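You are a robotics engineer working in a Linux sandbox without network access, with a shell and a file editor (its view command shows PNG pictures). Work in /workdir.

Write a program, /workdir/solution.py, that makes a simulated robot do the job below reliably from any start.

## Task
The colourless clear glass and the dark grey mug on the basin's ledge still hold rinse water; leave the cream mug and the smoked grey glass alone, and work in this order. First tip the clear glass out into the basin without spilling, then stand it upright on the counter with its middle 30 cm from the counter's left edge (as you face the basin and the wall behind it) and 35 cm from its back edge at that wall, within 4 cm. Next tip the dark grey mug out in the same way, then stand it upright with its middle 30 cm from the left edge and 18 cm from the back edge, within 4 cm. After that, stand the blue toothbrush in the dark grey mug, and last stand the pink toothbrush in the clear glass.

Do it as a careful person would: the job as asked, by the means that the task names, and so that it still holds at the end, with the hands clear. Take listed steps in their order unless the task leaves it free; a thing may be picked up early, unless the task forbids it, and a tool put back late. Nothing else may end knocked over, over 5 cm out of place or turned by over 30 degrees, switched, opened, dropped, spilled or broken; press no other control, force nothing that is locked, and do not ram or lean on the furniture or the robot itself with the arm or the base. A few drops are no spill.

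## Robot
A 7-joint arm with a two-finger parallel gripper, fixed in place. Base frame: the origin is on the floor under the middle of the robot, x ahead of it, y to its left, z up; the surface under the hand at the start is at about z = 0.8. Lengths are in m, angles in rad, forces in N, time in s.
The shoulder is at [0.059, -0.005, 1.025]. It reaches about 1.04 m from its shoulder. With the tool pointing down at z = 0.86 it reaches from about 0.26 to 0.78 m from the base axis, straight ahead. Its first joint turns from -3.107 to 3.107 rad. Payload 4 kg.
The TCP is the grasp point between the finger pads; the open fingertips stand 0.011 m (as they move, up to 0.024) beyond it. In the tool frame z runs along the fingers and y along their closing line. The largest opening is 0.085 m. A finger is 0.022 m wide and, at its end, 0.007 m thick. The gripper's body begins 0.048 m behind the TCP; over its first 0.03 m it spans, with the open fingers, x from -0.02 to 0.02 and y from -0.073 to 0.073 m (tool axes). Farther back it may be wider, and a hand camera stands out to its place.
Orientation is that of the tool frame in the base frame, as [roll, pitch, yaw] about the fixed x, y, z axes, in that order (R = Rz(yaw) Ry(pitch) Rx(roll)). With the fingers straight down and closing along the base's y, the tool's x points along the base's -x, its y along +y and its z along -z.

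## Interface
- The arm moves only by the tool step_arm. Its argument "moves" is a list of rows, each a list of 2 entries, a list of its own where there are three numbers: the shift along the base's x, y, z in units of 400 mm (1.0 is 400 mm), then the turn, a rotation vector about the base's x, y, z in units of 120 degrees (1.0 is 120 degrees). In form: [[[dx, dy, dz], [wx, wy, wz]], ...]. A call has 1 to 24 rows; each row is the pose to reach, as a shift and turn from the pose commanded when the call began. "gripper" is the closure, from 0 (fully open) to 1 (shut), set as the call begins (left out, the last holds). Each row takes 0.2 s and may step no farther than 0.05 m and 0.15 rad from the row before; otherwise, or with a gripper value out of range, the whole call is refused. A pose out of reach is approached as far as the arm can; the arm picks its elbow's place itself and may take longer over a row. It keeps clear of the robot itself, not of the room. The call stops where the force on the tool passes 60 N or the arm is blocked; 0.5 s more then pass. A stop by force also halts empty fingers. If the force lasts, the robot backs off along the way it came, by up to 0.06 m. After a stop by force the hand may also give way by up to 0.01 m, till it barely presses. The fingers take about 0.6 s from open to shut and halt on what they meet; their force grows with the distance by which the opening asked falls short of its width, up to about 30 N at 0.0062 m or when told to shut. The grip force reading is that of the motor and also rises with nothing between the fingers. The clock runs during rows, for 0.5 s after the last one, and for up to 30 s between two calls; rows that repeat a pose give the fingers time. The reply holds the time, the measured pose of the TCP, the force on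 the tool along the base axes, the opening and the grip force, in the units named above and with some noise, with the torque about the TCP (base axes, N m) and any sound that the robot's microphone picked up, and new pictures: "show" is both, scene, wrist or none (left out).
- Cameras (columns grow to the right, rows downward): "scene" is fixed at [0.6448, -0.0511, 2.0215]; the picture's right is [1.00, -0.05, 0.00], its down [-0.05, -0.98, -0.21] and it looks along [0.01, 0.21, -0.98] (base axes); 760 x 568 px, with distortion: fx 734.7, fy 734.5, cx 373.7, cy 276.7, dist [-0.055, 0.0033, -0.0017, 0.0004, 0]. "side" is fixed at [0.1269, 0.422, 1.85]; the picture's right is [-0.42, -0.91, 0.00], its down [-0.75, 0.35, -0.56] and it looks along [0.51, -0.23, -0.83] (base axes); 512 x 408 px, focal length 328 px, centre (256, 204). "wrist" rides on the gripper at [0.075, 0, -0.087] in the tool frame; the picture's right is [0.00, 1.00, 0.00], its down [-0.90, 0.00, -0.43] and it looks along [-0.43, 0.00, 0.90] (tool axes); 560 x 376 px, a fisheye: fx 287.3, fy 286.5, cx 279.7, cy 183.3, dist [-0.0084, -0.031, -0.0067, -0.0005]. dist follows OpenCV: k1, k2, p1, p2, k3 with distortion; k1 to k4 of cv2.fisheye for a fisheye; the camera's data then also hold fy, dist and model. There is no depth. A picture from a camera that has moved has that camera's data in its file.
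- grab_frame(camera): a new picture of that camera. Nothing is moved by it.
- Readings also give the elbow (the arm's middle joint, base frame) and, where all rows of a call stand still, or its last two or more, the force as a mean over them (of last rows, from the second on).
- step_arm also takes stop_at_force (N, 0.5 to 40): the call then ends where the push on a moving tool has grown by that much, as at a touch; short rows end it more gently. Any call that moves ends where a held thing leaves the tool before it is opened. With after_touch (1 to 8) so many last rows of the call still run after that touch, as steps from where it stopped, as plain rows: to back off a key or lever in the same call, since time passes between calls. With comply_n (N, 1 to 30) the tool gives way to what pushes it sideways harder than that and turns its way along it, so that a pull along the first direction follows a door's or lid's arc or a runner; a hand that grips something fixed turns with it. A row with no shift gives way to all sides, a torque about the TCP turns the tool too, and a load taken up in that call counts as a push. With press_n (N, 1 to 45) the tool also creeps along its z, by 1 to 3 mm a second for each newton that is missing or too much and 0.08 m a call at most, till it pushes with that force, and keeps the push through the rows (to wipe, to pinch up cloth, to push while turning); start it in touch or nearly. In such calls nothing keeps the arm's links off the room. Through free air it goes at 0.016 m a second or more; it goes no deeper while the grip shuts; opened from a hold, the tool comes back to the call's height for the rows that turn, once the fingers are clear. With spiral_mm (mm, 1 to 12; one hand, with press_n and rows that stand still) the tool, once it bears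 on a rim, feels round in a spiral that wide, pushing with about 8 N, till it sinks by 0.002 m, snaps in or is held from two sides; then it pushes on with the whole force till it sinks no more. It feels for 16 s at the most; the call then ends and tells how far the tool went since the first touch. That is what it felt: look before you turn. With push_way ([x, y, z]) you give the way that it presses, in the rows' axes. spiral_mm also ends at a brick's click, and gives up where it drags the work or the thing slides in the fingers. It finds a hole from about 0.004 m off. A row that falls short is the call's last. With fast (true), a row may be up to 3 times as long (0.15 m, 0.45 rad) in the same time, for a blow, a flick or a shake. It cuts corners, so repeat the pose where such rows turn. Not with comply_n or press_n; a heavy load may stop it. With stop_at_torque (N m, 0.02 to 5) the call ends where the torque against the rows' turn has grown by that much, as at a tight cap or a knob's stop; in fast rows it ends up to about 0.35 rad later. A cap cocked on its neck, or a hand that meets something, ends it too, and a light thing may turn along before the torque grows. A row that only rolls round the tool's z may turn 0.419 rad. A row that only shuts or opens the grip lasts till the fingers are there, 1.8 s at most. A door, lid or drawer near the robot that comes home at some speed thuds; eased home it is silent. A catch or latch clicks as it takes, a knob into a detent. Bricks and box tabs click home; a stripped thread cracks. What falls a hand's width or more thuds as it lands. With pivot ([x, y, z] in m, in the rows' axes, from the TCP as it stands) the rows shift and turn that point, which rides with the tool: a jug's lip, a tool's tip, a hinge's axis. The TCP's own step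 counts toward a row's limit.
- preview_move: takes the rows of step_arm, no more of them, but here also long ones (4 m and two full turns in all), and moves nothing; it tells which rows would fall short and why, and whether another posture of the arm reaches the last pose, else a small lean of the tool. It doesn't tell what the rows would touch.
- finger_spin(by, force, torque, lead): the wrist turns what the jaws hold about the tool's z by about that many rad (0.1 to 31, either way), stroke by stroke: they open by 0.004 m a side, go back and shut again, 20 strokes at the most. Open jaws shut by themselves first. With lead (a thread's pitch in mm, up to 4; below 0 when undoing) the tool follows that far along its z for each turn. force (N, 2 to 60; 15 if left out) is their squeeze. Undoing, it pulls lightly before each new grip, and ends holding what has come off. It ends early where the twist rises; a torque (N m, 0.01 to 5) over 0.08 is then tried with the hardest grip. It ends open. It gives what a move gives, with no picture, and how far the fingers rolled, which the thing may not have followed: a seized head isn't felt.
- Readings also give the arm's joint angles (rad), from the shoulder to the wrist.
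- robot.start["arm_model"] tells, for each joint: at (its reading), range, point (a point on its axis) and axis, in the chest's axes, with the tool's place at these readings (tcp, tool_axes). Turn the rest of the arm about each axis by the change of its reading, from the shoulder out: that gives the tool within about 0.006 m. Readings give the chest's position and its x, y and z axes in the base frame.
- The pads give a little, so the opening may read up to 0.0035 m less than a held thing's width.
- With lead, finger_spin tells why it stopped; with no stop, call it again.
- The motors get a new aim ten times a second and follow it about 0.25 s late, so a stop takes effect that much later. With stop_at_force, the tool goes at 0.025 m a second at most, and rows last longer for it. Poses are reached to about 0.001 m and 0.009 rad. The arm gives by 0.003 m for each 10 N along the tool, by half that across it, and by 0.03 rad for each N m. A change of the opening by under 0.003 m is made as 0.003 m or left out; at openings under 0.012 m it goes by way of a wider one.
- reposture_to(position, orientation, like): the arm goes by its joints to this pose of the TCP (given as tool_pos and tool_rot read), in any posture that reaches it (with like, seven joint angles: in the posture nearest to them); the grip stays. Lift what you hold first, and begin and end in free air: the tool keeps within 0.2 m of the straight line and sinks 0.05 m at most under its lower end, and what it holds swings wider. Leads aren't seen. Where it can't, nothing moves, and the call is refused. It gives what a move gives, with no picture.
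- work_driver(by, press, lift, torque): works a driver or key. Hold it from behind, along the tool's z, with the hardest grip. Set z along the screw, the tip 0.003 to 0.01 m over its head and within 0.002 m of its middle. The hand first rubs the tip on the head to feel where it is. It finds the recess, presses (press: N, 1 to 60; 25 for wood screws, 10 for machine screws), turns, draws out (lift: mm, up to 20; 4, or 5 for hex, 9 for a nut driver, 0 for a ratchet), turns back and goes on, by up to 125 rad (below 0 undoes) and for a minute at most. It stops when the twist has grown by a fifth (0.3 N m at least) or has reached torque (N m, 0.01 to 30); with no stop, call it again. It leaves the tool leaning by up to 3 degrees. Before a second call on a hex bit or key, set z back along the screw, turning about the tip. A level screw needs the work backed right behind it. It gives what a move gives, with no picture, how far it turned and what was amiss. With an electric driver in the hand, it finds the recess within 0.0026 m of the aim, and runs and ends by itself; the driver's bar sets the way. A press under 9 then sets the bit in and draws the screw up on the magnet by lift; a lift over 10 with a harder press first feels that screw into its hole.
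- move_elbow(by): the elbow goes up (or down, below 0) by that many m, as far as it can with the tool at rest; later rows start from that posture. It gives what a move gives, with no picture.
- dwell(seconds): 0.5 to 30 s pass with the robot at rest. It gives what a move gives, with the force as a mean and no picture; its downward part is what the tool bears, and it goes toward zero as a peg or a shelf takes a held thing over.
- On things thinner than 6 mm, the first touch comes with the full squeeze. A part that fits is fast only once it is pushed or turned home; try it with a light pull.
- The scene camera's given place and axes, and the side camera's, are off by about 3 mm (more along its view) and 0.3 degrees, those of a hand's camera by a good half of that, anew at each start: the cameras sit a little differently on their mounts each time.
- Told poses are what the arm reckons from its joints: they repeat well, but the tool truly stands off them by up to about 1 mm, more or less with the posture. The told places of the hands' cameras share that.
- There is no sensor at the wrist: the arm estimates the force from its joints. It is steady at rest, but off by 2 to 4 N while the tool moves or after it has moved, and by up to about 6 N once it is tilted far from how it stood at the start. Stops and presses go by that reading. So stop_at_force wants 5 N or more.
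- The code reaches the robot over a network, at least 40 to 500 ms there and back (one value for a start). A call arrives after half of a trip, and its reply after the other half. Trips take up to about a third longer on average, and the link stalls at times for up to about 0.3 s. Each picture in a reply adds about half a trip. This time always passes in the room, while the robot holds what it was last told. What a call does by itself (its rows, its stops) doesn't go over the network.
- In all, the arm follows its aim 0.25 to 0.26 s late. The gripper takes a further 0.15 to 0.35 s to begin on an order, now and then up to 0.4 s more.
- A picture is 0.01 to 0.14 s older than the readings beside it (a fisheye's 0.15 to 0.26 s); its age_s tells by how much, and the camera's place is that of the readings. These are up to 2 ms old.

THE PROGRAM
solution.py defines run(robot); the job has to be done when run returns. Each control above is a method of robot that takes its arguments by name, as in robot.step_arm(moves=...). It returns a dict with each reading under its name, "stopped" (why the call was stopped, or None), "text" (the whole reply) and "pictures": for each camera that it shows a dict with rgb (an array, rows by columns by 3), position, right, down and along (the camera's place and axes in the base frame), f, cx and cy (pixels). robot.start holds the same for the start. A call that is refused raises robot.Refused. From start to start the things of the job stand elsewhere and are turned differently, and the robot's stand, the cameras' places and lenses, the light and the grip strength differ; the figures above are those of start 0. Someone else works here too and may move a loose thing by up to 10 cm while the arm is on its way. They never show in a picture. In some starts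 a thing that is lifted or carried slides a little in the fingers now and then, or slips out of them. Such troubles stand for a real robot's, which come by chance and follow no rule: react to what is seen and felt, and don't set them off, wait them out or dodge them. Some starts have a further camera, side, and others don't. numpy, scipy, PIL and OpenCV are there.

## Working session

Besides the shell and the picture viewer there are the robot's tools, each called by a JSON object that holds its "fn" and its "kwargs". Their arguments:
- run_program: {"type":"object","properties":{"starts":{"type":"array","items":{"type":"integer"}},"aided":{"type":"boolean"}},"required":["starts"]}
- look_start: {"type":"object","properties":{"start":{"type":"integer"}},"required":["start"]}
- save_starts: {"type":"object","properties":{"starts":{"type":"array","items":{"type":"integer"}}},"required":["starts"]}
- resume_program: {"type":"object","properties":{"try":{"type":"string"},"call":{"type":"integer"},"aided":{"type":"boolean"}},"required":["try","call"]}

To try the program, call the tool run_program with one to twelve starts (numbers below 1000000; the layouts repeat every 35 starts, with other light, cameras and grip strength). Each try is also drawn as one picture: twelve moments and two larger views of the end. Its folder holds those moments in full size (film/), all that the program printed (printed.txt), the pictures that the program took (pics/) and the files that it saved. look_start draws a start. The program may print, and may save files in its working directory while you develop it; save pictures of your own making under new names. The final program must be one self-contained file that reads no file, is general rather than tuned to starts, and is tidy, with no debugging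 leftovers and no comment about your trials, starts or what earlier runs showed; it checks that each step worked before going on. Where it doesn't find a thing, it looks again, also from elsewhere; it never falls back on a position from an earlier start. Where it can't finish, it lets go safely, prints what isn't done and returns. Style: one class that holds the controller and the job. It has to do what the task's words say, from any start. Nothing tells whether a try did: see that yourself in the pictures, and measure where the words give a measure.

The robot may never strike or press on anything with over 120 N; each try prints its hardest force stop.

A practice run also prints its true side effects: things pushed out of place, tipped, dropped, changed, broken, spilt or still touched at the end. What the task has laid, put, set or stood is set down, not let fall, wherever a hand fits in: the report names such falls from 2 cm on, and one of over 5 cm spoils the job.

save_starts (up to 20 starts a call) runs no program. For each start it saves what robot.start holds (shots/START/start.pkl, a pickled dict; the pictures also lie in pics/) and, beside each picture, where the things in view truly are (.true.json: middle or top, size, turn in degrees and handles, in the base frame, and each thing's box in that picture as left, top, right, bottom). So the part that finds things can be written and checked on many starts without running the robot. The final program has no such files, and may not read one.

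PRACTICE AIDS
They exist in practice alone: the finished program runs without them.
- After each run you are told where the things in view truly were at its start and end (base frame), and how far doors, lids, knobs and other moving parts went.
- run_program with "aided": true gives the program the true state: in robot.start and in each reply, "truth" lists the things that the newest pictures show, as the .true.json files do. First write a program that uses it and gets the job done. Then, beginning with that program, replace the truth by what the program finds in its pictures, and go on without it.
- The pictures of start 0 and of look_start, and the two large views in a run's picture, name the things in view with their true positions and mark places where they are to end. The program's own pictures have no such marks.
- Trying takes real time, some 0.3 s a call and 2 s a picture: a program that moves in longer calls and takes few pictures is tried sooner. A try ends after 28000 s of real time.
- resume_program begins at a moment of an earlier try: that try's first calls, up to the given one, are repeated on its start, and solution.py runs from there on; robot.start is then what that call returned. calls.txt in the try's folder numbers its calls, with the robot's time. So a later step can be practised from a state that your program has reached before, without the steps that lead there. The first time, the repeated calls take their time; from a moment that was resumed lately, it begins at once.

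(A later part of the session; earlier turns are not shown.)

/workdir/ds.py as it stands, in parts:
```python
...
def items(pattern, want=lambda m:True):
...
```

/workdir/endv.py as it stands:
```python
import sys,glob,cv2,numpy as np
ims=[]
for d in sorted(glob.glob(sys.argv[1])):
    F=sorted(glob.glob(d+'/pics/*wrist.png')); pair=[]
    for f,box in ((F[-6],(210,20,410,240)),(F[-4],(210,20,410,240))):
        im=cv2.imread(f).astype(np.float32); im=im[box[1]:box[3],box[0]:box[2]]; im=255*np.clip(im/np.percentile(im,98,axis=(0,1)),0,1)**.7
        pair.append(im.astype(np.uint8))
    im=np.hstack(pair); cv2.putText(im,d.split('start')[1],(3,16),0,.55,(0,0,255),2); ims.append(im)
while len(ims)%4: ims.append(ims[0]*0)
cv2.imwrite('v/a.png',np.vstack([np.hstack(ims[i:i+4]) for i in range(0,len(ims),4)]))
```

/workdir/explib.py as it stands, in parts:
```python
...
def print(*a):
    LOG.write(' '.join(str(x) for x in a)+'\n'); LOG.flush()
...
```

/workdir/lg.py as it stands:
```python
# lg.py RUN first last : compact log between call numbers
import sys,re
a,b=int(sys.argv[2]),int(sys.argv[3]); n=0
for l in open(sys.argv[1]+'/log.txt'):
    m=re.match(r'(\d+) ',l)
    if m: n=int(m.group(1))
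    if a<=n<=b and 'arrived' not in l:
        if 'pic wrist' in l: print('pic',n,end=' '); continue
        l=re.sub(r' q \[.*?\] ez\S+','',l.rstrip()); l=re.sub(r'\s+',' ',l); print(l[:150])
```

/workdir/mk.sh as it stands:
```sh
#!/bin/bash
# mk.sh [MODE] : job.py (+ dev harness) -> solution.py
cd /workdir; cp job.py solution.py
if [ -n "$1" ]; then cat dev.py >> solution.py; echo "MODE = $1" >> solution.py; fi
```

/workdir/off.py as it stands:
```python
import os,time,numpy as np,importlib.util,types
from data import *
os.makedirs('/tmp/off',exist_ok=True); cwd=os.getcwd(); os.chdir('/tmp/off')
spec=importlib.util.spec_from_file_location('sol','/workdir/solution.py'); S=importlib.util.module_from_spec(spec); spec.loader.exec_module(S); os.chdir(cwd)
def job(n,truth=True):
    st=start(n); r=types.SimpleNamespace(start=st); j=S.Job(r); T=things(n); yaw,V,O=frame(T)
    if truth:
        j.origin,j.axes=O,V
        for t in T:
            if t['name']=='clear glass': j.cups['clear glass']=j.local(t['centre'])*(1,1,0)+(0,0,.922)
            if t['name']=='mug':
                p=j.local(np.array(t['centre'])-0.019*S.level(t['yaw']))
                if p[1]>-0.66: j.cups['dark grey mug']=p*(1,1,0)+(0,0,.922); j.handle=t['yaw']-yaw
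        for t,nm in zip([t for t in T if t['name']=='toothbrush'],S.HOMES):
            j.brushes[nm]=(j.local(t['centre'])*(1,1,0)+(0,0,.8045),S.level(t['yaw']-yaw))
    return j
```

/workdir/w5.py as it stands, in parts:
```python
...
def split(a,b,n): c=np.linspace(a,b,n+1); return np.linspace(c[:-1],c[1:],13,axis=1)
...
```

```bash
cd /workdir && grep -n "left the tool" runs/0{14,18,19,20,31}_start*/log.txt | sed -E 's/q \[.*\] ez[0-9.]+//' | cut -c1-150; echo; python lg.py runs/032_start17 150 200
```

```text
runs/014_start5/log.txt:158:167 put_brush_in/swing t286 [-0.507 -0.291  1.026] F [-1  0  0] w0.0  ['heard: thud', 'stopped in row 6: the held thing le
runs/014_start5/log.txt:193:206 put_brush_in/swing t342 [-0.555 -0.191  0.961] F [-2 -2  1] w0.0  ['stopped: the held thing left the tool; the command
runs/014_start5/log.txt:208:223 put_brush_in/shift/glide t364 [-0.511 -0.15   0.879] F [-2 -1 -1] w0.0  ['stopped in row 6: the held thing left the to
runs/014_start6/log.txt:142:154 take_brush/grip t284 [-0.471 -0.285  0.83 ] F [ 0 -1  1] w0.0  ['stopped in row 1: the held thing left the tool; the c
runs/018_start26/log.txt:124:132 put_brush_in/swing t233 [-0.554 -0.315  0.88 ] F [ 1  0 -1] w0.0  ['stopped: the held thing left the tool; the comman
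runs/018_start26/log.txt:139:149 put_brush_in/swing t256 [-0.555 -0.319  0.881] F [ 1  0 -1] w0.0  ['stopped: the held thing left the tool; the comman
runs/018_start32/log.txt:218:230 put_brush_in/shift/glide t424 [-0.667 -0.23   0.881] F [ 0  0 -2] w0.0  ['stopped in row 6: the held thing left the t
runs/019_start51/log.txt:131:140 put_brush_in/swing t314 [-0.559 -0.333  0.879] F [-1 -1 -1] w0.0  ['stopped: the held thing left the tool; the comman
runs/019_start60/log.txt:185:196 put_brush_in/swing t414 [-0.578 -0.316  0.88 ] F [1 0 3] w0.0  ['stopped: the held thing left the tool; the commanded
runs/019_start71/log.txt:126:135 put_brush_in/swing t254 [-0.444 -0.344  0.939] F [ 0 -1  2] w0.0  ['stopped: the held thing left the tool; the comman
runs/020_start106/log.txt:186:193 put_brush_in t379 [-0.57  -0.361  0.881] F [0 0 1] w0.0  ['stopped: the held thing left the tool; the commanded pose
runs/020_start39/log.txt:122:127 put_brush_in/shift/glide t236 [-0.579 -0.417  0.881] F [-2 -1 -2] w0.0  ['stopped in row 6: the held thing left the t
runs/031_start17/log.txt:142:148 put_brush_in t348 [-0.463 -0.282  0.931] F [ 2 -3  7] w0.0  ['stopped: the held thing left the tool; the commanded po
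runs/031_start25/log.txt:128:134 move_brush_clear/shift/glide t247 [-0.504 -0.401  0.836] F [-1  1  0] w0.0  ['stopped in row 8: the held thing left t
runs/031_start3/log.txt:175:188 put_brush_in t317 [-0.576 -0.483  0.883] F [0 0 0] w0.0  ['stopped: the held thing left the tool; the commanded pose i
runs/031_start3/log.txt:190:204 move_brush_clear/shift/glide t338 [-0.595 -0.526  0.836] F [ 0 -1  0] w0.0  ['stopped in row 6: the held thing left th
runs/031_start6/log.txt:160:170 put_brush_in t313 [-0.577 -0.297  0.88 ] F [1 1 0] w0.0  ['stopped: the held thing left the tool; the commanded pose i
runs/031_start6/log.txt:215:226 put_brush_in/lift_brush t387 [-0.571 -0.246  0.878] F [0 0 0] w0.0  ['stopped in row 5: the held thing left the tool; 

pic 150 151 find_brush/look_at/glide t364 [-0.615 -0.389 1.012] F [0 1 1] w27.6
pic 153  BRUSH blue 2 [-0.513 -0.405 0.804] [-0.99 0.11 0. ] err [ 0. 0. -4.] dir [-0.01 -0. -0.1 ] tilt 11 [0.41, 0.9]
154 take_brush/grip t368 [-0.615 -0.389 1.012] F [0 0 1] w27.6
155 take_brush t378 [-0.544 -0.401 0.973] F [ 0 0 -1] w27.6
156 take_brush/glide t380 [-0.545 -0.401 0.882] F [-1 -1 1] w27.6
pic 158 159 take_brush/glide t384 [-0.545 -0.401 0.853] F [0 0 1] w27.6
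160 take_brush/glide t386 [-0.545 -0.401 0.824] F [-1 0 3] w27.6
161 take_brush/grip t388 [-0.545 -0.402 0.824] F [0 0 4] w9.6
162 put_brush_in/lift_brush t391 [-0.557 -0.39 0.878] F [0 0 0] w9.6
163 put_brush_in/lift_brush t394 [-0.535 -0.368 0.978] F [ 1 0 -1] w9.6
164 put_brush_in t398 [-0.542 -0.341 0.984] F [-1 0 -1] w9.6
165 put_brush_in t402 [-0.553 -0.316 0.952] F [0 0 1] w9.6
166 put_brush_in t405 [-0.564 -0.308 0.916] F [0 0 0] w0.0 ['stopped: the held thing left the tool; the commanded pose is now the measured one']
 SWING False 2 put_brush_in [-0.577 -0.301 0.88 ] [ 47 37 40 50 75 117 116 92 70]
167 rise/shift/glide t407 [-0.566 -0.309 1.013] F [ 1 -1 0] w0.0
168 find_brush/look_at t410 [-0.61 -0.4 1.008] F [ 1 -1 1] w0.0
pic 170 171 find_brush/look_at/glide t414 [-0.667 -0.317 1.008] F [0 0 0] w0.0
pic 173  BRUSH blue 2 [-0.555 -0.3 0.804] [0.64 0.77 0. ] err [ 0. 1. -4.] dir [-0. 0.01 -0.11] tilt 0 [1.05, 0.0]
174 take_brush/grip t419 [-0.666 -0.317 1.008] F [0 0 0] w27.9
175 take_brush t422 [-0.535 -0.275 0.972] F [-1 0 0] w27.9
176 take_brush/glide t424 [-0.535 -0.275 0.884] F [0 0 0] w27.9
pic 178 179 take_brush/glide t428 [-0.535 -0.276 0.852] F [0 0 0] w27.9
180 take_brush/glide t430 [-0.535 -0.275 0.824] F [-2 0 2] w27.9
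181 take_brush/grip t432 [-0.535 -0.275 0.824] F [0 0 1] w9.6
182 put_brush_in/lift_brush t434 [-0.523 -0.287 0.879] F [1 0 1] w9.6
183 put_brush_in t437 [-0.56 -0.295 0.88 ] F [0 0 0] w0.0 ['stopped: the held thing left the tool; the commanded pose is now the measured one']
 SWING False 1 put_brush_in [-0.577 -0.301 0.88 ] [46 47 49 51 53 53 53 53 53]
184 rise/shift/glide t439 [-0.56 -0.296 1.012] F [0 0 1] w0.0
185 find_brush/look_at t442 [-0.603 -0.388 1.008] F [0 0 2] w0.0
pic 187 188 find_brush/look_at/glide t447 [-0.661 -0.305 1.008] F [0 1 1] w0.0
pic 190  BRUSH blue 2 [-0.566 -0.304 0.804] [0.81 0.58 0. ] err [ 0. 2. -4.] dir [-0.01 0.03 -0.11] tilt 11 [0.93, 0.42]
191 take_brush/grip t452 [-0.661 -0.305 1.008] F [1 1 2] w27.9
192 take_brush t454 [-0.539 -0.285 0.973] F [ 0 -1 1] w27.9
193 take_brush/glide t456 [-0.54 -0.286 0.882] F [0 1 0] w27.9
pic 195 196 take_brush/glide t460 [-0.539 -0.287 0.853] F [0 0 1] w27.9
197 take_brush/glide t463 [-0.54 -0.286 0.824] F [0 0 0] w27.9
198 take_brush/grip t464 [-0.54 -0.286 0.824] F [0 0 3] w9.6
199 put_brush_in/lift_brush t466 [-0.54 -0.302 0.879] F [0 0 1] w9.6
200 put_brush_in t469 [-0.577 -0.301 0.881] F [ 0 -1 0] w9.6
```

```bash
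cd /workdir && python lg.py runs/032_start87 195 245; echo; python lg.py runs/032_start38 200 235
```

```text
pic 196  BRUSH pink 2 [-0.597 -0.22 0.804] [1. 0.06 0. ] err [-1. 0. -4.] dir [ 0.01 -0.01 -0.1 ] tilt 0 [1.17, 0.5]
197 take_brush/grip t348 [-0.695 -0.248 1.012] F [ 0 -2 -1] w28.4
198 take_brush t351 [-0.564 -0.218 0.973] F [ 1 -2 1] w28.4
199 take_brush/glide t352 [-0.565 -0.218 0.883] F [0 0 1] w28.4
pic 201 202 take_brush/glide t355 [-0.565 -0.217 0.852] F [ 0 -1 1] w28.4
203 take_brush/glide t357 [-0.564 -0.218 0.824] F [-1 -2 3] w28.4
204 take_brush/grip t358 [-0.565 -0.218 0.824] F [-1 -1 2] w0.0
205 take_brush/grip t359 [-0.565 -0.218 0.824] F [-1 -2 2] w28.1
206 rise/shift/glide t361 [-0.565 -0.219 1.012] F [2 0 1] w28.1
207 find_brush/look_at t364 [-0.588 -0.275 1.031] F [ 2 -1 1] w28.1
208 find_brush/look_at t366 [-0.625 -0.343 1.032] F [ 2 -2 0] w28.1
pic 210 211 find_brush/look_at/glide t369 [-0.693 -0.268 1.032] F [ 2 -2 0] w28.1
pic 213  BRUSH pink 2 [-0.638 -0.168 0.804] [1. 0.07 0. ] err [-1. -0. -4.] dir [ 0.01 -0. -0.1 ] tilt 0 [1.09, 0.7]
214 take_brush/grip t371 [-0.693 -0.268 1.032] F [ 2 -2 0] w28.1
215 take_brush t373 [-0.642 -0.213 1.017] F [ 2 -4 1] w28.1
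216 take_brush t375 [-0.606 -0.166 0.973] F [ 1 -3 1] w28.1
217 take_brush/glide t377 [-0.606 -0.166 0.883] F [ 0 -1 2] w28.1
pic 219 220 take_brush/glide t379 [-0.606 -0.166 0.852] F [ 0 -1 -1] w28.1
221 take_brush/glide t381 [-0.606 -0.166 0.824] F [ 2 -1 2] w28.1
222 take_brush/grip t382 [-0.606 -0.165 0.824] F [1 0 4] w9.5
223 put_brush_in/lift_brush t384 [-0.606 -0.165 0.879] F [ 0 -2 0] w0.0 ['stopped in row 5: the held thing left the tool; the commanded pose is now th
224 rise/shift/glide t386 [-0.607 -0.165 1.012] F [ 0 0 -1] w0.0
225 find_brush/look_at t388 [-0.622 -0.223 1.031] F [ 2 -1 1] w0.0
226 find_brush/look_at t391 [-0.65 -0.296 1.032] F [ 3 -2 0] w0.0
pic 228 229 find_brush/look_at/glide t393 [-0.727 -0.232 1.032] F [ 1 -3 0] w0.0
pic 231  BRUSH pink 2 [-0.633 -0.165 0.804] [1. 0.09 0. ] err [-1. 0. -4.] dir [ 0. 0.02 -0.1 ] tilt 11 [1.1, 0.66]
232 take_brush/grip t396 [-0.727 -0.232 1.032] F [ 1 -3 0] w28.1
233 take_brush t398 [-0.658 -0.189 1.016] F [ 0 -3 2] w28.1
234 take_brush t400 [-0.601 -0.162 0.974] F [ 0 -3 0] w28.1
235 take_brush/glide t402 [-0.6 -0.161 0.883] F [ 0 -2 1] w28.1
pic 237 238 take_brush/glide t404 [-0.601 -0.162 0.853] F [1 0 1] w28.1
239 take_brush/glide t406 [-0.601 -0.162 0.824] F [ 0 -1 2] w28.1
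240 take_brush/grip t408 [-0.6 -0.162 0.824] F [1 0 4] w9.5
241 put_brush_in/lift_brush t409 [-0.6 -0.162 0.878] F [ 2 -2 -1] w9.5
242 put_brush_in t412 [-0.577 -0.3 0.88 ] F [ 2 -2 -1] w9.5
243 put_brush_in t415 [-0.491 -0.295 1.054] F [ 0 -3 -2] w9.5
pic 245  HELD [ 1. -0. -3.] [-0. 0.02 -0.09]

200 find_brush/look_at/glide t371 [-0.671 -0.367 1.014] F [ 0 -2 0] w28.4
pic 202  BRUSH pink 2 [-0.569 -0.358 0.804] [0.34 0.94 0. ] err [-1. 1. -4.] dir [-0.01 0.01 -0.1 ] tilt 0 [1.12, 0.49]
203 take_brush/grip t374 [-0.671 -0.367 1.013] F [ 0 -2 -1] w28.4
204 take_brush t378 [-0.559 -0.328 0.973] F [-1 -1 -1] w28.4
205 take_brush/glide t379 [-0.558 -0.328 0.883] F [ 0 -1 -1] w28.4
pic 207 208 take_brush/glide t382 [-0.559 -0.328 0.852] F [1 0 0] w28.4
209 take_brush/glide t385 [-0.558 -0.328 0.823] F [ 0 -1 0] w28.4
210 take_brush/grip t386 [-0.558 -0.328 0.824] F [ 0 -1 1] w9.6
211 put_brush_in/lift_brush t388 [-0.558 -0.329 0.879] F [ 2 -1 -1] w9.6
212 put_brush_in t391 [-0.574 -0.312 0.879] F [-1 0 0] w0.0 ['stopped: the held thing left the tool; the commanded pose is now the measured one']
 SWING False 1 put_brush_in [-0.577 -0.309 0.88 ] [53 53 53 53 53 53 54 54 54]
213 rise/shift/glide t393 [-0.574 -0.312 1.012] F [ 1 0 -1] w0.0
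214 find_brush/look_at t396 [-0.611 -0.407 1.008] F [-1 -2 -2] w0.0
pic 216 217 find_brush/look_at/glide t399 [-0.674 -0.33 1.008] F [ 1 -2 0] w0.0
pic 219  BRUSH pink 2 [-0.591 -0.319 0.804] [0.75 0.67 0. ] err [-1. 2. -4.] dir [-0.02 0.03 -0.1 ] tilt 11 [0.98, 0.49]
220 take_brush/grip t403 [-0.674 -0.33 1.008] F [ 1 -2 -1] w28.1
221 take_brush t405 [-0.567 -0.298 0.973] F [-1 -2 0] w28.1
222 take_brush/glide t407 [-0.567 -0.298 0.883] F [ 1 -2 0] w28.1
pic 224 225 take_brush/glide t410 [-0.568 -0.298 0.853] F [ 0 -1 0] w28.1
226 take_brush/glide t412 [-0.567 -0.298 0.823] F [1 0 0] w28.1
227 take_brush/grip t414 [-0.567 -0.298 0.824] F [ 0 -1 2] w9.6
228 put_brush_in/lift_brush t415 [-0.567 -0.298 0.878] F [ 2 0 -3] w9.6
229 put_brush_in t417 [-0.577 -0.309 0.88 ] F [ 1 -1 -1] w9.6
230 put_brush_in t419 [-0.524 -0.299 0.953] F [ 1 -3 -2] w9.6
231 put_brush_in t421 [-0.49 -0.31 1.054] F [ 0 -1 0] w9.6
pic 233  HELD [-0. 2. -4.] [-0.01 0.02 -0.1 ]
pic 235  HELD [ 0. 2. -4.] [-0.01 0.02 -0.11]
 CUP glass put_brush_in 1 [-0.356 -0.308 0.8 ] err 3 | fits 0.68@3 0.45@119 0.34@109
```

```bash
cd /workdir && ./mk.sh && cat w48.py; cat w49.py; timeout 500 python w49.py "[(3,3,S.BLUE),(3,4,S.BLUE)]" 2>&1 | tail -40
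```

```text
# offline: simulate the brush handling plan (no physics) for all layouts and random displacements
from off import *
import sys,collections
from scipy.spatial.transform import Rotation
from multiprocessing import Pool
UP=S.UP
class Sim(S.Job):
    def put(self,pose,q=None):
        if q is None:
            q=self.inverse(pose,np.array(self.state['joint angles']))
            if q is None: q=np.array(self.state['joint angles']); self.log.append('noIK')
        self.state=dict(self.state,tool_pos=self.origin+self.axes@pose[0],tool_rot=Rotation.from_matrix(self.axes@pose[1]).as_euler('xyz'),stopped=None); self.state['joint angles']=q
    def follow(self,poses,**o):
        if self.held: self.room=min(self.room,self.clearance(poses,self.opening()).min())
        self.put(poses[-1]); return True
    def hop(self,pose,q): self.put(pose,q); return True
    def grip(self,o): self.state=dict(self.state,grip_width=o or .0095)
    def brush_has_moved(self,n): return False
    def brush_has_slid(self): self.log.append('AT'); self.done=True; return True
    def lift_brush(self,r): self.log.append('L%d'%(r*1000)); return super().lift_brush(r)
    def move_brush_clear(self): self.log.append('clear'); return super().move_brush_clear()
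    def lay_brush_down(self): self.log+=['OVER']*int(self.pose()[0][2]>.9); return super().lay_brush_down()
    def touch_down(self,pose,beyond): self.put(pose)
    def swing(self,pose,for_cup=False):
        if not self.joint_way(pose,for_cup): self.log.append('straight')
        return super().swing(pose,for_cup)
def one(a):
    n,seed,name=a; j0=job(n); j=Sim(j0.robot); j.origin,j.axes=j0.origin,j0.axes; j.brushes=dict(j0.brushes); j.log=[]; j.room=1; j.done=False
    j.robot.Refused=KeyError; j.cups=j0.cups; j.handle=j0.handle; j.choose_spots(); j.cups=dict(j.spots); j.handle=-30
    if name==S.PINK: del j.brushes[S.BLUE]
    rng=np.random.default_rng(1000*n+seed); m0,d0=j.brushes[name]
    while seed:
        m=m0+rng.uniform(.04,.1)*S.level(rng.uniform(0,360)); d=S.turn(UP,rng.uniform(-40,40))@d0
        P=m+np.linspace(-.095,.095,20)[:,None]*d
        if j.room_distance(P,without=name).min()>.008: j.brushes[name]=m,d; break
    j.state=dict(j.state,grip_width=.028)
    j.look=lambda **k:None
    try:
        for _ in range(5):
            j.look_at(j.brushes[name][0],65,.32); 
            by=j.take_brush(name,0)
            if not j.held: j.log.append('MISS'); continue
            if by and j.pose()[1][2,2]>-.99: j.log.append('LEAN')
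            if by: j.put_brush_in(S.HOMES[name])
            else: j.move_brush_clear()
            if j.done: break
            if j.held: j.log.append('BACK')
            j.let_go()
    except RuntimeError as e: j.log.append(str(e))
    return a,j.done,' '.join(j.log),round(j.room*1000)
if __name__=='__main__':
    A=[(n,s,nm) for s in range(int(sys.argv[1]),int(sys.argv[2])) for n in range(35) for nm in S.HOMES]
    with Pool(os.cpu_count()) as p: R=p.map(one,A,1)
    print(collections.Counter(r[2] for r in R).most_common())
    for r in R:
        if not r[1] or r[3]<3 or 'BACK' in r[2] or r[2].count('clear')>1: print(r)
from w48 import *
import w48
np.set_printoptions(precision=3,suppress=True,linewidth=200)
f0=Sim.follow; t0=Sim.take_brush
def follow(s,poses,**o):
    if s.held: print('  follow',sys._getframe(1).f_code.co_name,sys._getframe(2).f_code.co_name,poses[-1][0],(1000*s.clearance([s.pose()]+poses,s.opening())).round())
    return f0(s,poses,**o)
def take(s,name,skip):
    m,d=s.brushes[name]; r=t0(s,name,skip); p,R=s.pose(); print(' take',m,d,'along %.3f'%((p+.022*R[:,2]-m)@d),'z',R[:,2],'side %.0f'%(R[:,0]@d),r,np.round(s.state['joint angles'],1)); return r
Sim.follow=follow; Sim.take_brush=take
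for a in eval(sys.argv[1]): print(one(a))
 take [-0.33  -0.326  0.804] [0.814 0.581 0.   ] along 0.075 z [ 0.169  0.121 -0.978] side 1 False [ 0.4  1.1  0.   0.7 -0.   1.1  0.2]
  follow glide shift [-0.248 -0.328  0.836] [ 8.  7.  6. 16. 19. 13.  8.  2.]
 take [-0.305 -0.369  0.805] [ 0.814  0.581 -0.   ] along 0.076 z [ 0.169  0.121 -0.978] side 1 False [ 0.4  1.1  0.   0.7 -0.1  1.1  0.3]
  follow glide shift [-0.26  -0.279  0.836] [ 4.  3.  2.  5.  8. 11.  9.  8.]
 take [-0.318 -0.321  0.805] [ 0.814  0.581 -0.   ] along 0.056 z [ 0.169  0.121 -0.978] side 1 False [ 0.4  1.1  0.   0.8 -0.   1.1  0.2]
  follow glide shift [-0.264 -0.339  0.836] [10. 10.  9. 16. 13.  8.  5.  2.]
 take [-0.305 -0.369  0.805] [ 0.814  0.581 -0.   ] along 0.076 z [ 0.169  0.121 -0.978] side 1 False [ 0.4  1.1  0.   0.7 -0.1  1.1  0.3]
  follow glide shift [-0.26  -0.279  0.836] [ 4.  3.  2.  5.  8. 11.  9.  8.]
 take [-0.318 -0.321  0.805] [ 0.814  0.581 -0.   ] along 0.056 z [ 0.169  0.121 -0.978] side 1 False [ 0.4  1.1  0.   0.8 -0.   1.1  0.2]
  follow glide shift [-0.264 -0.339  0.836] [10. 10.  9. 16. 13.  8.  5.  2.]
((3, 3, 'blue toothbrush'), False, 'clear noIK clear noIK clear clear noIK clear', 2)
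 take [-0.285 -0.398  0.804] [0.964 0.264 0.   ] along 0.075 z [ 0.289 -0.268 -0.919] side 1 False [ 0.5  1.3  0.   0.4  0.4  1.3 -0.3]
  follow glide shift [-0.263 -0.347  0.838] [ 4.  3.  3.  8. 13. 18. 22. 17.]
 take [-0.328 -0.373  0.805] [0.964 0.264 0.   ] along 0.044 z [ 0.046 -0.167 -0.985] side 1 False [ 0.5  1.2 -0.   0.4  0.2  1.5 -0.2]
  follow glide shift [-0.237 -0.358  0.836] [10.  9.  9.  9.  9.  9.  6.  3.]
 take [-0.278 -0.373  0.805] [0.964 0.264 0.   ] along 0.032 z [ 0.289 -0.268 -0.919] side 1 False [ 0.5  1.2  0.   0.7  0.4  1.2 -0.3]
  follow glide shift [-0.206 -0.371  0.838] [ 7.  5.  3.  5.  9.  8.  4. -4.]
((3, 4, 'blue toothbrush'), False, 'straight noIK clear noIK straight noIK clear noIK noIK noIK clear noIK straight there is no room for the hand at the blue toothbrush', -4)
```

```bash
cd /workdir && ./mk.sh && cmp job.py solution.py && awk 'length>120{print FILENAME": "FNR": "length}' solution.py; python -m pyflakes solution.py 2>&1 | head; python - <<'E'
import ast,re
src=open('solution.py').read(); t=ast.parse(src)
names=[n.name for n in ast.walk(t) if isinstance(n,ast.FunctionDef)]
for n in t.body:
    if isinstance(n,ast.Assign):
        names+=[x.id for tg in n.targets for x in ast.walk(tg) if isinstance(x,ast.Name)]
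print([n for n in names if len(re.findall(r'\b'+n+r'\b',src))<2])
print([l for l in src.split('\n') if re.search(r'open\(|truth|debug|trial run|start \d',l)])
E
cp job.py job_run033.py; ls runs | grep -E "279104|560080|258075|668049|853053|771957|523506|372376|437073|553944|764110|646557"; md5sum solution.py
```

```text
python3.13: No module named pyflakes
['run', '__init__']
[]
efa722000bb025f97bde6c618078fa7d  solution.py
```

{"fn": "run_program", "kwargs": {"starts": [279104,560080,258075,668049,853053,771957,523506,372376,437073,553944,764110,646557]}}

```text
start 279104: the program ran to its end; ended at 421 s after 233 calls; force stops 0; side effects: none; picture: runs/033_start279104/film.png
truly, at the start (base frame, m): clear glass middle [0.944, 0.208, 0.965], turned -128.0 degrees; basin middle [0.781, 0.0, 0.861], turned -90.0 degrees; left counter top top [0.73, 0.41, 0.8], turned -90.0 degrees; mug middle [0.947, 0.063, 0.966], turned -40.0 degrees; toothbrush middle [0.503, 0.295, 0.808], turned -147.0 degrees; toothbrush middle [0.375, 0.341, 0.808], turned 95.0 degrees
truly, at the end (base frame, m): clear glass middle [0.636, 0.363, 0.843], turned -130.0 degrees; basin middle [0.781, 0.0, 0.861], turned -90.0 degrees; left counter top top [0.73, 0.41, 0.8], turned -90.0 degrees; mug middle [0.843, 0.377, 0.844], turned -22.0 degrees; toothbrush middle [0.85, 0.396, 0.882], turned 27.0 degrees; toothbrush middle [0.658, 0.378, 0.889], turned 34.0 degrees; hairbrush middle [0.526, 0.613, 0.82], turned -42.0 degrees
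truly, parts that move: tap lever turns from 0 (shut) to 24 (open) degrees: -0 at the start, -0 to -0 on the way, -0 at the end; pop-up plug slides from 0 (shut) to 11 (open) mm: -0 at the start, -0 to -0 on the way, -0 at the end; tap heat collar turns from -45 (shut) to 45 (open) degrees: -33 at the start, -33 to -33 on the way, -33 at the end
The job is done.

start 560080: the program ran to its end; ended at 388 s after 232 calls; force stops 0; side effects: none; picture: runs/033_start560080/film.png
truly, at the start (base frame, m): clear glass middle [0.989, -0.247, 0.965], turned 116.0 degrees; basin middle [0.831, -0.45, 0.861], turned -90.0 degrees; left counter top top [0.78, -0.04, 0.8], turned -90.0 degrees; mug middle [0.997, -0.387, 0.966], turned -40.0 degrees; toothbrush middle [0.481, -0.187, 0.808], turned -166.0 degrees; toothbrush middle [0.424, 0.001, 0.808], turned 43.0 degrees
truly, at the end (base frame, m): clear glass middle [0.697, -0.078, 0.843], turned 125.0 degrees; basin middle [0.831, -0.45, 0.861], turned -90.0 degrees; left counter top top [0.78, -0.04, 0.8], turned -90.0 degrees; mug middle [0.882, -0.096, 0.844], turned -50.0 degrees; toothbrush middle [0.897, -0.082, 0.882], turned -3.0 degrees; toothbrush middle [0.724, -0.08, 0.889], turned -7.0 degrees; hairbrush middle [0.576, 0.163, 0.82], turned -42.0 degrees; top left vanity drawer middle [0.45, 0.01, 0.678], slid to 0.0 (shut 0.0, open 0.465)
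truly, parts that move: top left vanity drawer slides from 0 (shut) to 465 (open) mm: 0 at the start, 0 to 0 on the way, 0 at the end; tap lever turns from 0 (shut) to 24 (open) degrees: -0 at the start, -0 to -0 on the way, -0 at the end; tap heat collar turns from -45 (shut) to 45 (open) degrees: -33 at the start, -33 to -33 on the way, -33 at the end; pop-up plug slides from 0 (shut) to 11 (open) mm: -0 at the start, -0 to -0 on the way, -0 at the end; second left vanity drawer slides from 0 (shut) to 465 (open) mm: 0 at the start, 0 to 0 on the way, 0 at the end; third left vanity drawer slides from 0 (shut) to 465 (open) mm: 0 at the start, 0 to 0 on the way, 0 at the end
The job is done.

start 258075: the program ran to its end; ended at 394 s after 239 calls; force stops 0; side effects: none; picture: runs/033_start258075/film.png
truly, at the start (base frame, m): clear glass middle [0.937, 0.063, 0.965], turned -90.0 degrees; basin middle [0.781, -0.1, 0.861], turned -90.0 degrees; left counter top top [0.73, 0.31, 0.8], turned -90.0 degrees; mug middle [0.947, -0.037, 0.966], turned -40.0 degrees; toothbrush middle [0.456, 0.058, 0.808], turned -65.0 degrees; toothbrush middle [0.4, 0.312, 0.808], turned 7.0 degrees
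truly, at the end (base frame, m): clear glass middle [0.639, 0.271, 0.843], turned -27.0 degrees; basin middle [0.781, -0.1, 0.861], turned -90.0 degrees; left counter top top [0.73, 0.31, 0.8], turned -90.0 degrees; mug middle [0.833, 0.258, 0.844], turned -37.0 degrees; toothbrush middle [0.845, 0.273, 0.882], turned 20.0 degrees; toothbrush middle [0.664, 0.282, 0.889], turned 28.0 degrees; hairbrush middle [0.526, 0.513, 0.82], turned -42.0 degrees
truly, parts that move: tap lever turns from 0 (shut) to 24 (open) degrees: -0 at the start, -0 to -0 on the way, -0 at the end; tap heat collar turns from -45 (shut) to 45 (open) degrees: -33 at the start, -33 to -33 on the way, -33 at the end; pop-up plug slides from 0 (shut) to 11 (open) mm: -0 at the start, -0 to -0 on the way, -0 at the end
The job is done.

start 668049: the program ran to its end; ended at 397 s after 228 calls; force stops 0; side effects: none; picture: runs/033_start668049/film.png
truly, at the start (base frame, m): clear glass middle [0.937, 0.063, 0.965], turned -90.0 degrees; basin middle [0.781, -0.1, 0.861], turned -90.0 degrees; left counter top top [0.73, 0.31, 0.8], turned -90.0 degrees; mug middle [0.947, -0.037, 0.966], turned -40.0 degrees; toothbrush middle [0.449, 0.168, 0.808], turned -151.0 degrees; toothbrush middle [0.414, 0.357, 0.808], turned 153.0 degrees
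truly, at the end (base frame, m): clear glass middle [0.651, 0.266, 0.843], turned -30.0 degrees; basin middle [0.781, -0.1, 0.861], turned -90.0 degrees; left counter top top [0.73, 0.31, 0.8], turned -90.0 degrees; mug middle [0.841, 0.265, 0.844], turned -37.0 degrees; toothbrush middle [0.852, 0.282, 0.882], turned 17.0 degrees; toothbrush middle [0.676, 0.276, 0.889], turned 22.0 degrees; hairbrush middle [0.526, 0.513, 0.82], turned -42.0 degrees
truly, parts that move: tap lever turns from 0 (shut) to 24 (open) degrees: -0 at the start, -0 to -0 on the way, -0 at the end; pop-up plug slides from 0 (shut) to 11 (open) mm: -0 at the start, -0 to -0 on the way, -0 at the end; tap heat collar turns from -45 (shut) to 45 (open) degrees: -33 at the start, -33 to -33 on the way, -33 at the end
The job is done.

start 853053: the program ran to its end; ended at 452 s after 256 calls; force stops 0; side effects: none; picture: runs/033_start853053/film.png
truly, at the start (base frame, m): clear glass middle [0.937, 0.063, 0.965], turned -90.0 degrees; basin middle [0.781, -0.1, 0.861], turned -90.0 degrees; left counter top top [0.73, 0.31, 0.8], turned -90.0 degrees; mug middle [0.947, -0.037, 0.966], turned -40.0 degrees; toothbrush middle [0.492, 0.108, 0.808], turned 8.0 degrees; toothbrush middle [0.389, 0.269, 0.808], turned 26.0 degrees
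truly, at the end (base frame, m): clear glass middle [0.646, 0.263, 0.843], turned -27.0 degrees; basin middle [0.781, -0.1, 0.861], turned -90.0 degrees; left counter top top [0.73, 0.31, 0.8], turned -90.0 degrees; mug middle [0.835, 0.265, 0.844], turned -34.0 degrees; toothbrush middle [0.846, 0.283, 0.882], turned 21.0 degrees; toothbrush middle [0.67, 0.274, 0.889], turned 26.0 degrees; hairbrush middle [0.526, 0.513, 0.82], turned -42.0 degrees
truly, parts that move: tap lever turns from 0 (shut) to 24 (open) degrees: -0 at the start, -0 to -0 on the way, -0 at the end; pop-up plug slides from 0 (shut) to 11 (open) mm: -0 at the start, -0 to -0 on the way, -0 at the end; tap heat collar turns from -45 (shut) to 45 (open) degrees: -33 at the start, -33 to -33 on the way, -33 at the end
The job is done.

start 771957: the program ran to its end; ended at 473 s after 224 calls; force stops 0; side effects: none; picture: runs/033_start771957/film.png
truly, at the start (base frame, m): clear glass middle [0.937, 0.063, 0.965], turned -90.0 degrees; basin middle [0.781, -0.1, 0.861], turned -90.0 degrees; left counter top top [0.73, 0.31, 0.8], turned -90.0 degrees; mug middle [0.947, -0.037, 0.966], turned -40.0 degrees; toothbrush middle [0.483, 0.115, 0.808], turned -70.0 degrees; toothbrush middle [0.362, 0.346, 0.808], turned -166.0 degrees
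truly, at the end (base frame, m): clear glass middle [0.648, 0.265, 0.843], turned -26.0 degrees; basin middle [0.781, -0.1, 0.861], turned -90.0 degrees; left counter top top [0.73, 0.31, 0.8], turned -90.0 degrees; mug middle [0.836, 0.268, 0.844], turned -34.0 degrees; toothbrush middle [0.847, 0.285, 0.882], turned 23.0 degrees; toothbrush middle [0.672, 0.276, 0.889], turned 24.0 degrees; hairbrush middle [0.526, 0.513, 0.82], turned -42.0 degrees; top left vanity drawer middle [0.4, 0.36, 0.678], slid to 0.0 (shut 0.0, open 0.465)
truly, parts that move: tap lever turns from 0 (shut) to 24 (open) degrees: -0 at the start, -0 to -0 on the way, -0 at the end; top left vanity drawer slides from 0 (shut) to 465 (open) mm: 0 at the start, 0 to 0 on the way, 0 at the end; tap heat collar turns from -45 (shut) to 45 (open) degrees: -33 at the start, -33 to -33 on the way, -33 at the end; pop-up plug slides from 0 (shut) to 11 (open) mm: -0 at the start, -0 to -0 on the way, -0 at the end
The job is done.

start 523506: the program ran to its end; ended at 403 s after 242 calls; force stops 0; side effects: none; picture: runs/033_start523506/film.png
truly, at the start (base frame, m): clear glass middle [0.937, 0.163, 0.965], turned -90.0 degrees; basin middle [0.781, 0.0, 0.861], turned -90.0 degrees; left counter top top [0.73, 0.41, 0.8], turned -90.0 degrees; mug middle [0.947, 0.063, 0.966], turned -40.0 degrees; toothbrush middle [0.444, 0.158, 0.808], turned 4.0 degrees; toothbrush middle [0.42, 0.38, 0.808], turned 0.0 degrees
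truly, at the end (base frame, m): clear glass middle [0.63, 0.369, 0.843], turned -23.0 degrees; basin middle [0.781, 0.0, 0.861], turned -90.0 degrees; left counter top top [0.73, 0.41, 0.8], turned -90.0 degrees; mug middle [0.839, 0.363, 0.844], turned -25.0 degrees; toothbrush middle [0.847, 0.382, 0.882], turned 30.0 degrees; toothbrush middle [0.654, 0.382, 0.889], turned 32.0 degrees; hairbrush middle [0.526, 0.613, 0.82], turned -42.0 degrees
truly, parts that move: tap lever turns from 0 (shut) to 24 (open) degrees: -0 at the start, -0 to -0 on the way, -0 at the end; tap heat collar turns from -45 (shut) to 45 (open) degrees: -33 at the start, -33 to -33 on the way, -33 at the end; pop-up plug slides from 0 (shut) to 11 (open) mm: -0 at the start, -0 to -0 on the way, -0 at the end
The job is done.

start 372376: the program ran to its end; ended at 385 s after 243 calls; force stops 0; side effects: none; picture: runs/033_start372376/film.png
truly, at the start (base frame, m): clear glass middle [0.937, 0.163, 0.965], turned -90.0 degrees; basin middle [0.781, 0.0, 0.861], turned -90.0 degrees; left counter top top [0.73, 0.41, 0.8], turned -90.0 degrees; mug middle [0.947, 0.063, 0.966], turned -40.0 degrees; toothbrush middle [0.444, 0.158, 0.808], turned 4.0 degrees; toothbrush middle [0.42, 0.38, 0.808], turned 0.0 degrees
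truly, at the end (base frame, m): clear glass middle [0.621, 0.365, 0.843], turned -22.0 degrees; basin middle [0.781, 0.0, 0.861], turned -90.0 degrees; left counter top top [0.73, 0.41, 0.8], turned -90.0 degrees; mug middle [0.837, 0.365, 0.844], turned -22.0 degrees; toothbrush middle [0.843, 0.384, 0.882], turned 26.0 degrees; toothbrush middle [0.644, 0.38, 0.889], turned 36.0 degrees; hairbrush middle [0.526, 0.613, 0.82], turned -42.0 degrees
truly, parts that move: tap lever turns from 0 (shut) to 24 (open) degrees: -0 at the start, -0 to -0 on the way, -0 at the end; tap heat collar turns from -45 (shut) to 45 (open) degrees: -33 at the start, -33 to -33 on the way, -33 at the end; pop-up plug slides from 0 (shut) to 11 (open) mm: -0 at the start, -0 to -0 on the way, -0 at the end
The job is done.

start 437073: the program ran to its end; ended at 358 s after 219 calls; force stops 0; side effects: none; picture: runs/033_start437073/film.png
truly, at the start (base frame, m): clear glass middle [0.942, 0.214, 0.965], turned 101.0 degrees; basin middle [0.781, 0.0, 0.861], turned -90.0 degrees; left counter top top [0.73, 0.41, 0.8], turned -90.0 degrees; mug middle [0.935, 0.067, 0.966], turned -33.0 degrees; toothbrush middle [0.443, 0.317, 0.808], turned -3.0 degrees; toothbrush middle [0.42, 0.38, 0.808], turned 0.0 degrees
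truly, at the end (base frame, m): clear glass middle [0.63, 0.373, 0.843], turned 104.0 degrees; basin middle [0.781, 0.0, 0.861], turned -90.0 degrees; left counter top top [0.73, 0.41, 0.8], turned -90.0 degrees; mug middle [0.839, 0.363, 0.844], turned -18.0 degrees; toothbrush middle [0.845, 0.382, 0.882], turned 28.0 degrees; toothbrush middle [0.65, 0.391, 0.889], turned 38.0 degrees; hairbrush middle [0.526, 0.613, 0.82], turned -42.0 degrees
truly, parts that move: tap lever turns from 0 (shut) to 24 (open) degrees: -0 at the start, -0 to -0 on the way, -0 at the end; pop-up plug slides from 0 (shut) to 11 (open) mm: -0 at the start, -0 to -0 on the way, -0 at the end; tap heat collar turns from -45 (shut) to 45 (open) degrees: -33 at the start, -33 to -33 on the way, -33 at the end
The job is done.

start 553944: the program ran to its end; ended at 368 s after 215 calls; force stops 0; side effects: none; picture: runs/033_start553944/film.png
truly, at the start (base frame, m): clear glass middle [0.937, 0.113, 0.965], turned -90.0 degrees; basin middle [0.781, -0.05, 0.861], turned -90.0 degrees; left counter top top [0.73, 0.36, 0.8], turned -90.0 degrees; mug middle [0.947, 0.013, 0.966], turned -40.0 degrees; toothbrush middle [0.453, 0.253, 0.808], turned 69.0 degrees; toothbrush middle [0.359, 0.203, 0.808], turned -96.0 degrees
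truly, at the end (base frame, m): clear glass middle [0.64, 0.307, 0.843], turned -30.0 degrees; basin middle [0.781, -0.05, 0.861], turned -90.0 degrees; left counter top top [0.73, 0.36, 0.8], turned -90.0 degrees; mug middle [0.834, 0.321, 0.844], turned -28.0 degrees; toothbrush middle [0.843, 0.339, 0.882], turned 29.0 degrees; toothbrush middle [0.665, 0.318, 0.889], turned 29.0 degrees; hairbrush middle [0.526, 0.563, 0.82], turned -42.0 degrees
truly, parts that move: tap lever turns from 0 (shut) to 24 (open) degrees: -0 at the start, -0 to -0 on the way, -0 at the end; pop-up plug slides from 0 (shut) to 11 (open) mm: -0 at the start, -0 to -0 on the way, -0 at the end; tap heat collar turns from -45 (shut) to 45 (open) degrees: -33 at the start, -33 to -33 on the way, -33 at the end
The job is done.

start 764110: the program ran to its end; ended at 406 s after 244 calls; force stops 0; side effects: none; picture: runs/033_start764110/film.png
truly, at the start (base frame, m): clear glass middle [0.937, 0.063, 0.965], turned -90.0 degrees; basin middle [0.781, -0.1, 0.861], turned -90.0 degrees; left counter top top [0.73, 0.31, 0.8], turned -90.0 degrees; mug middle [0.947, -0.037, 0.966], turned -40.0 degrees; toothbrush middle [0.538, 0.099, 0.808], turned -108.0 degrees; toothbrush middle [0.414, 0.241, 0.808], turned -91.0 degrees
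truly, at the end (base frame, m): clear glass middle [0.647, 0.265, 0.843], turned -29.0 degrees; basin middle [0.781, -0.1, 0.861], turned -90.0 degrees; left counter top top [0.73, 0.31, 0.8], turned -90.0 degrees; mug middle [0.835, 0.268, 0.844], turned -37.0 degrees; toothbrush middle [0.848, 0.283, 0.882], turned 23.0 degrees; toothbrush middle [0.672, 0.274, 0.889], turned 24.0 degrees; hairbrush middle [0.526, 0.513, 0.82], turned -42.0 degrees
truly, parts that move: tap lever turns from 0 (shut) to 24 (open) degrees: -0 at the start, -0 to -0 on the way, -0 at the end; pop-up plug slides from 0 (shut) to 11 (open) mm: -0 at the start, -0 to -0 on the way, -0 at the end; tap heat collar turns from -45 (shut) to 45 (open) degrees: -33 at the start, -33 to -33 on the way, -33 at the end
The job is done.

start 646557: the program ran to its end; ended at 387 s after 231 calls; force stops 0; side effects: none; picture: runs/033_start646557/film.png
truly, at the start (base frame, m): clear glass middle [0.937, 0.163, 0.965], turned -90.0 degrees; basin middle [0.781, 0.0, 0.861], turned -90.0 degrees; left counter top top [0.73, 0.41, 0.8], turned -90.0 degrees; mug middle [0.947, 0.063, 0.966], turned -40.0 degrees; toothbrush middle [0.497, 0.267, 0.808], turned 178.0 degrees; toothbrush middle [0.376, 0.442, 0.808], turned -23.0 degrees
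truly, at the end (base frame, m): clear glass middle [0.635, 0.362, 0.843], turned -31.0 degrees; basin middle [0.781, 0.0, 0.861], turned -90.0 degrees; left counter top top [0.73, 0.41, 0.8], turned -90.0 degrees; mug middle [0.842, 0.375, 0.844], turned -19.0 degrees; toothbrush middle [0.848, 0.394, 0.882], turned 24.0 degrees; toothbrush middle [0.658, 0.376, 0.889], turned 32.0 degrees; hairbrush middle [0.526, 0.613, 0.82], turned -42.0 degrees
truly, parts that move: tap lever turns from 0 (shut) to 24 (open) degrees: -0 at the start, -0 to -0 on the way, -0 at the end; pop-up plug slides from 0 (shut) to 11 (open) mm: -0 at the start, -0 to -0 on the way, -0 at the end; tap heat collar turns from -45 (shut) to 45 (open) degrees: -33 at the start, -33 to -33 on the way, -33 at the end
The job is done.
```

```bash
cd /workdir && python - <<'E'
import numpy as np
D={279104:((.781,0),(.636,.363),(.843,.377)),560080:((.831,-.45),(.697,-.078),(.882,-.096)),258075:((.781,-.1),(.639,.271),(.833,.258)),
668049:((.781,-.1),(.651,.266),(.841,.265)),853053:((.781,-.1),(.646,.263),(.835,.265)),771957:((.781,-.1),(.648,.265),(.836,.268)),
523506:((.781,0),(.63,.369),(.839,.363)),372376:((.781,0),(.621,.365),(.837,.365)),437073:((.781,0),(.63,.373),(.839,.363)),
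553944:((.781,-.05),(.64,.307),(.834,.321)),764110:((.781,-.1),(.647,.265),(.835,.268)),646557:((.781,0),(.635,.362),(.842,.375))}
for k,(b,g,m) in D.items():
    b=np.array(b); print(k,'glass off %.0f mm'%(1000*np.linalg.norm(g-(b+(-.131,.37)))),'mug off %.0f mm'%(1000*np.linalg.norm(m-(b+(.039,.37)))))
E
python endv.py 'runs/033_*'; ls runs/033_start853053; head -30 runs/033_start853053/calls.txt; cat wseq.py
```

```text
279104 glass off 16 mm mug off 24 mm
560080 glass off 4 mm mug off 20 mm
258075 glass off 11 mm mug off 18 mm
668049 glass off 4 mm mug off 22 mm
853053 glass off 8 mm mug off 16 mm
771957 glass off 5 mm mug off 16 mm
523506 glass off 20 mm mug off 20 mm
372376 glass off 29 mm mug off 18 mm
437073 glass off 20 mm mug off 20 mm
553944 glass off 16 mm mug off 14 mm
764110 glass off 6 mm mug off 15 mm
646557 glass off 17 mm mug off 23 mm
calls.txt
film
film.png
pics
printed.txt
solution.py
1 0.8 s step_arm
2 2.0 s dwell
3 2.3 s grab_frame
4 8.8 s reposture_to
5 13.6 s reposture_to
6 14.8 s dwell
7 15.0 s grab_frame
8 16.4 s dwell
9 16.6 s grab_frame
10 18.7 s reposture_to
11 19.9 s dwell
12 20.1 s grab_frame
13 21.8 s step_arm
14 23.0 s dwell
15 23.2 s grab_frame
16 25.7 s reposture_to
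17 26.9 s dwell
18 27.1 s grab_frame
19 29.0 s step_arm
20 30.1 s dwell
21 30.4 s grab_frame
22 33.8 s reposture_to
23 35.0 s dwell
24 35.2 s grab_frame
25 36.8 s step_arm
26 38.1 s dwell
27 38.4 s grab_frame
28 41.3 s reposture_to
29 44.1 s reposture_to
30 45.3 s dwell
import sys,glob,cv2,numpy as np
d=sys.argv[1]; a,b=int(sys.argv[2]),int(sys.argv[3])
ims=[]
for f in sorted(glob.glob(d+'/pics/*_wrist.png')):
    n=int(f.split('/')[-1][:3])
    if a<=n<=b:
        im=cv2.resize(cv2.imread(f),(392,263)); cv2.putText(im,str(n),(4,22),0,.8,(0,0,255),2); ims.append(im)
while len(ims)%4: ims.append(0*ims[0])
cv2.imwrite(sys.argv[4],np.vstack([np.hstack(ims[i:i+4]) for i in range(0,len(ims),4)]))
```

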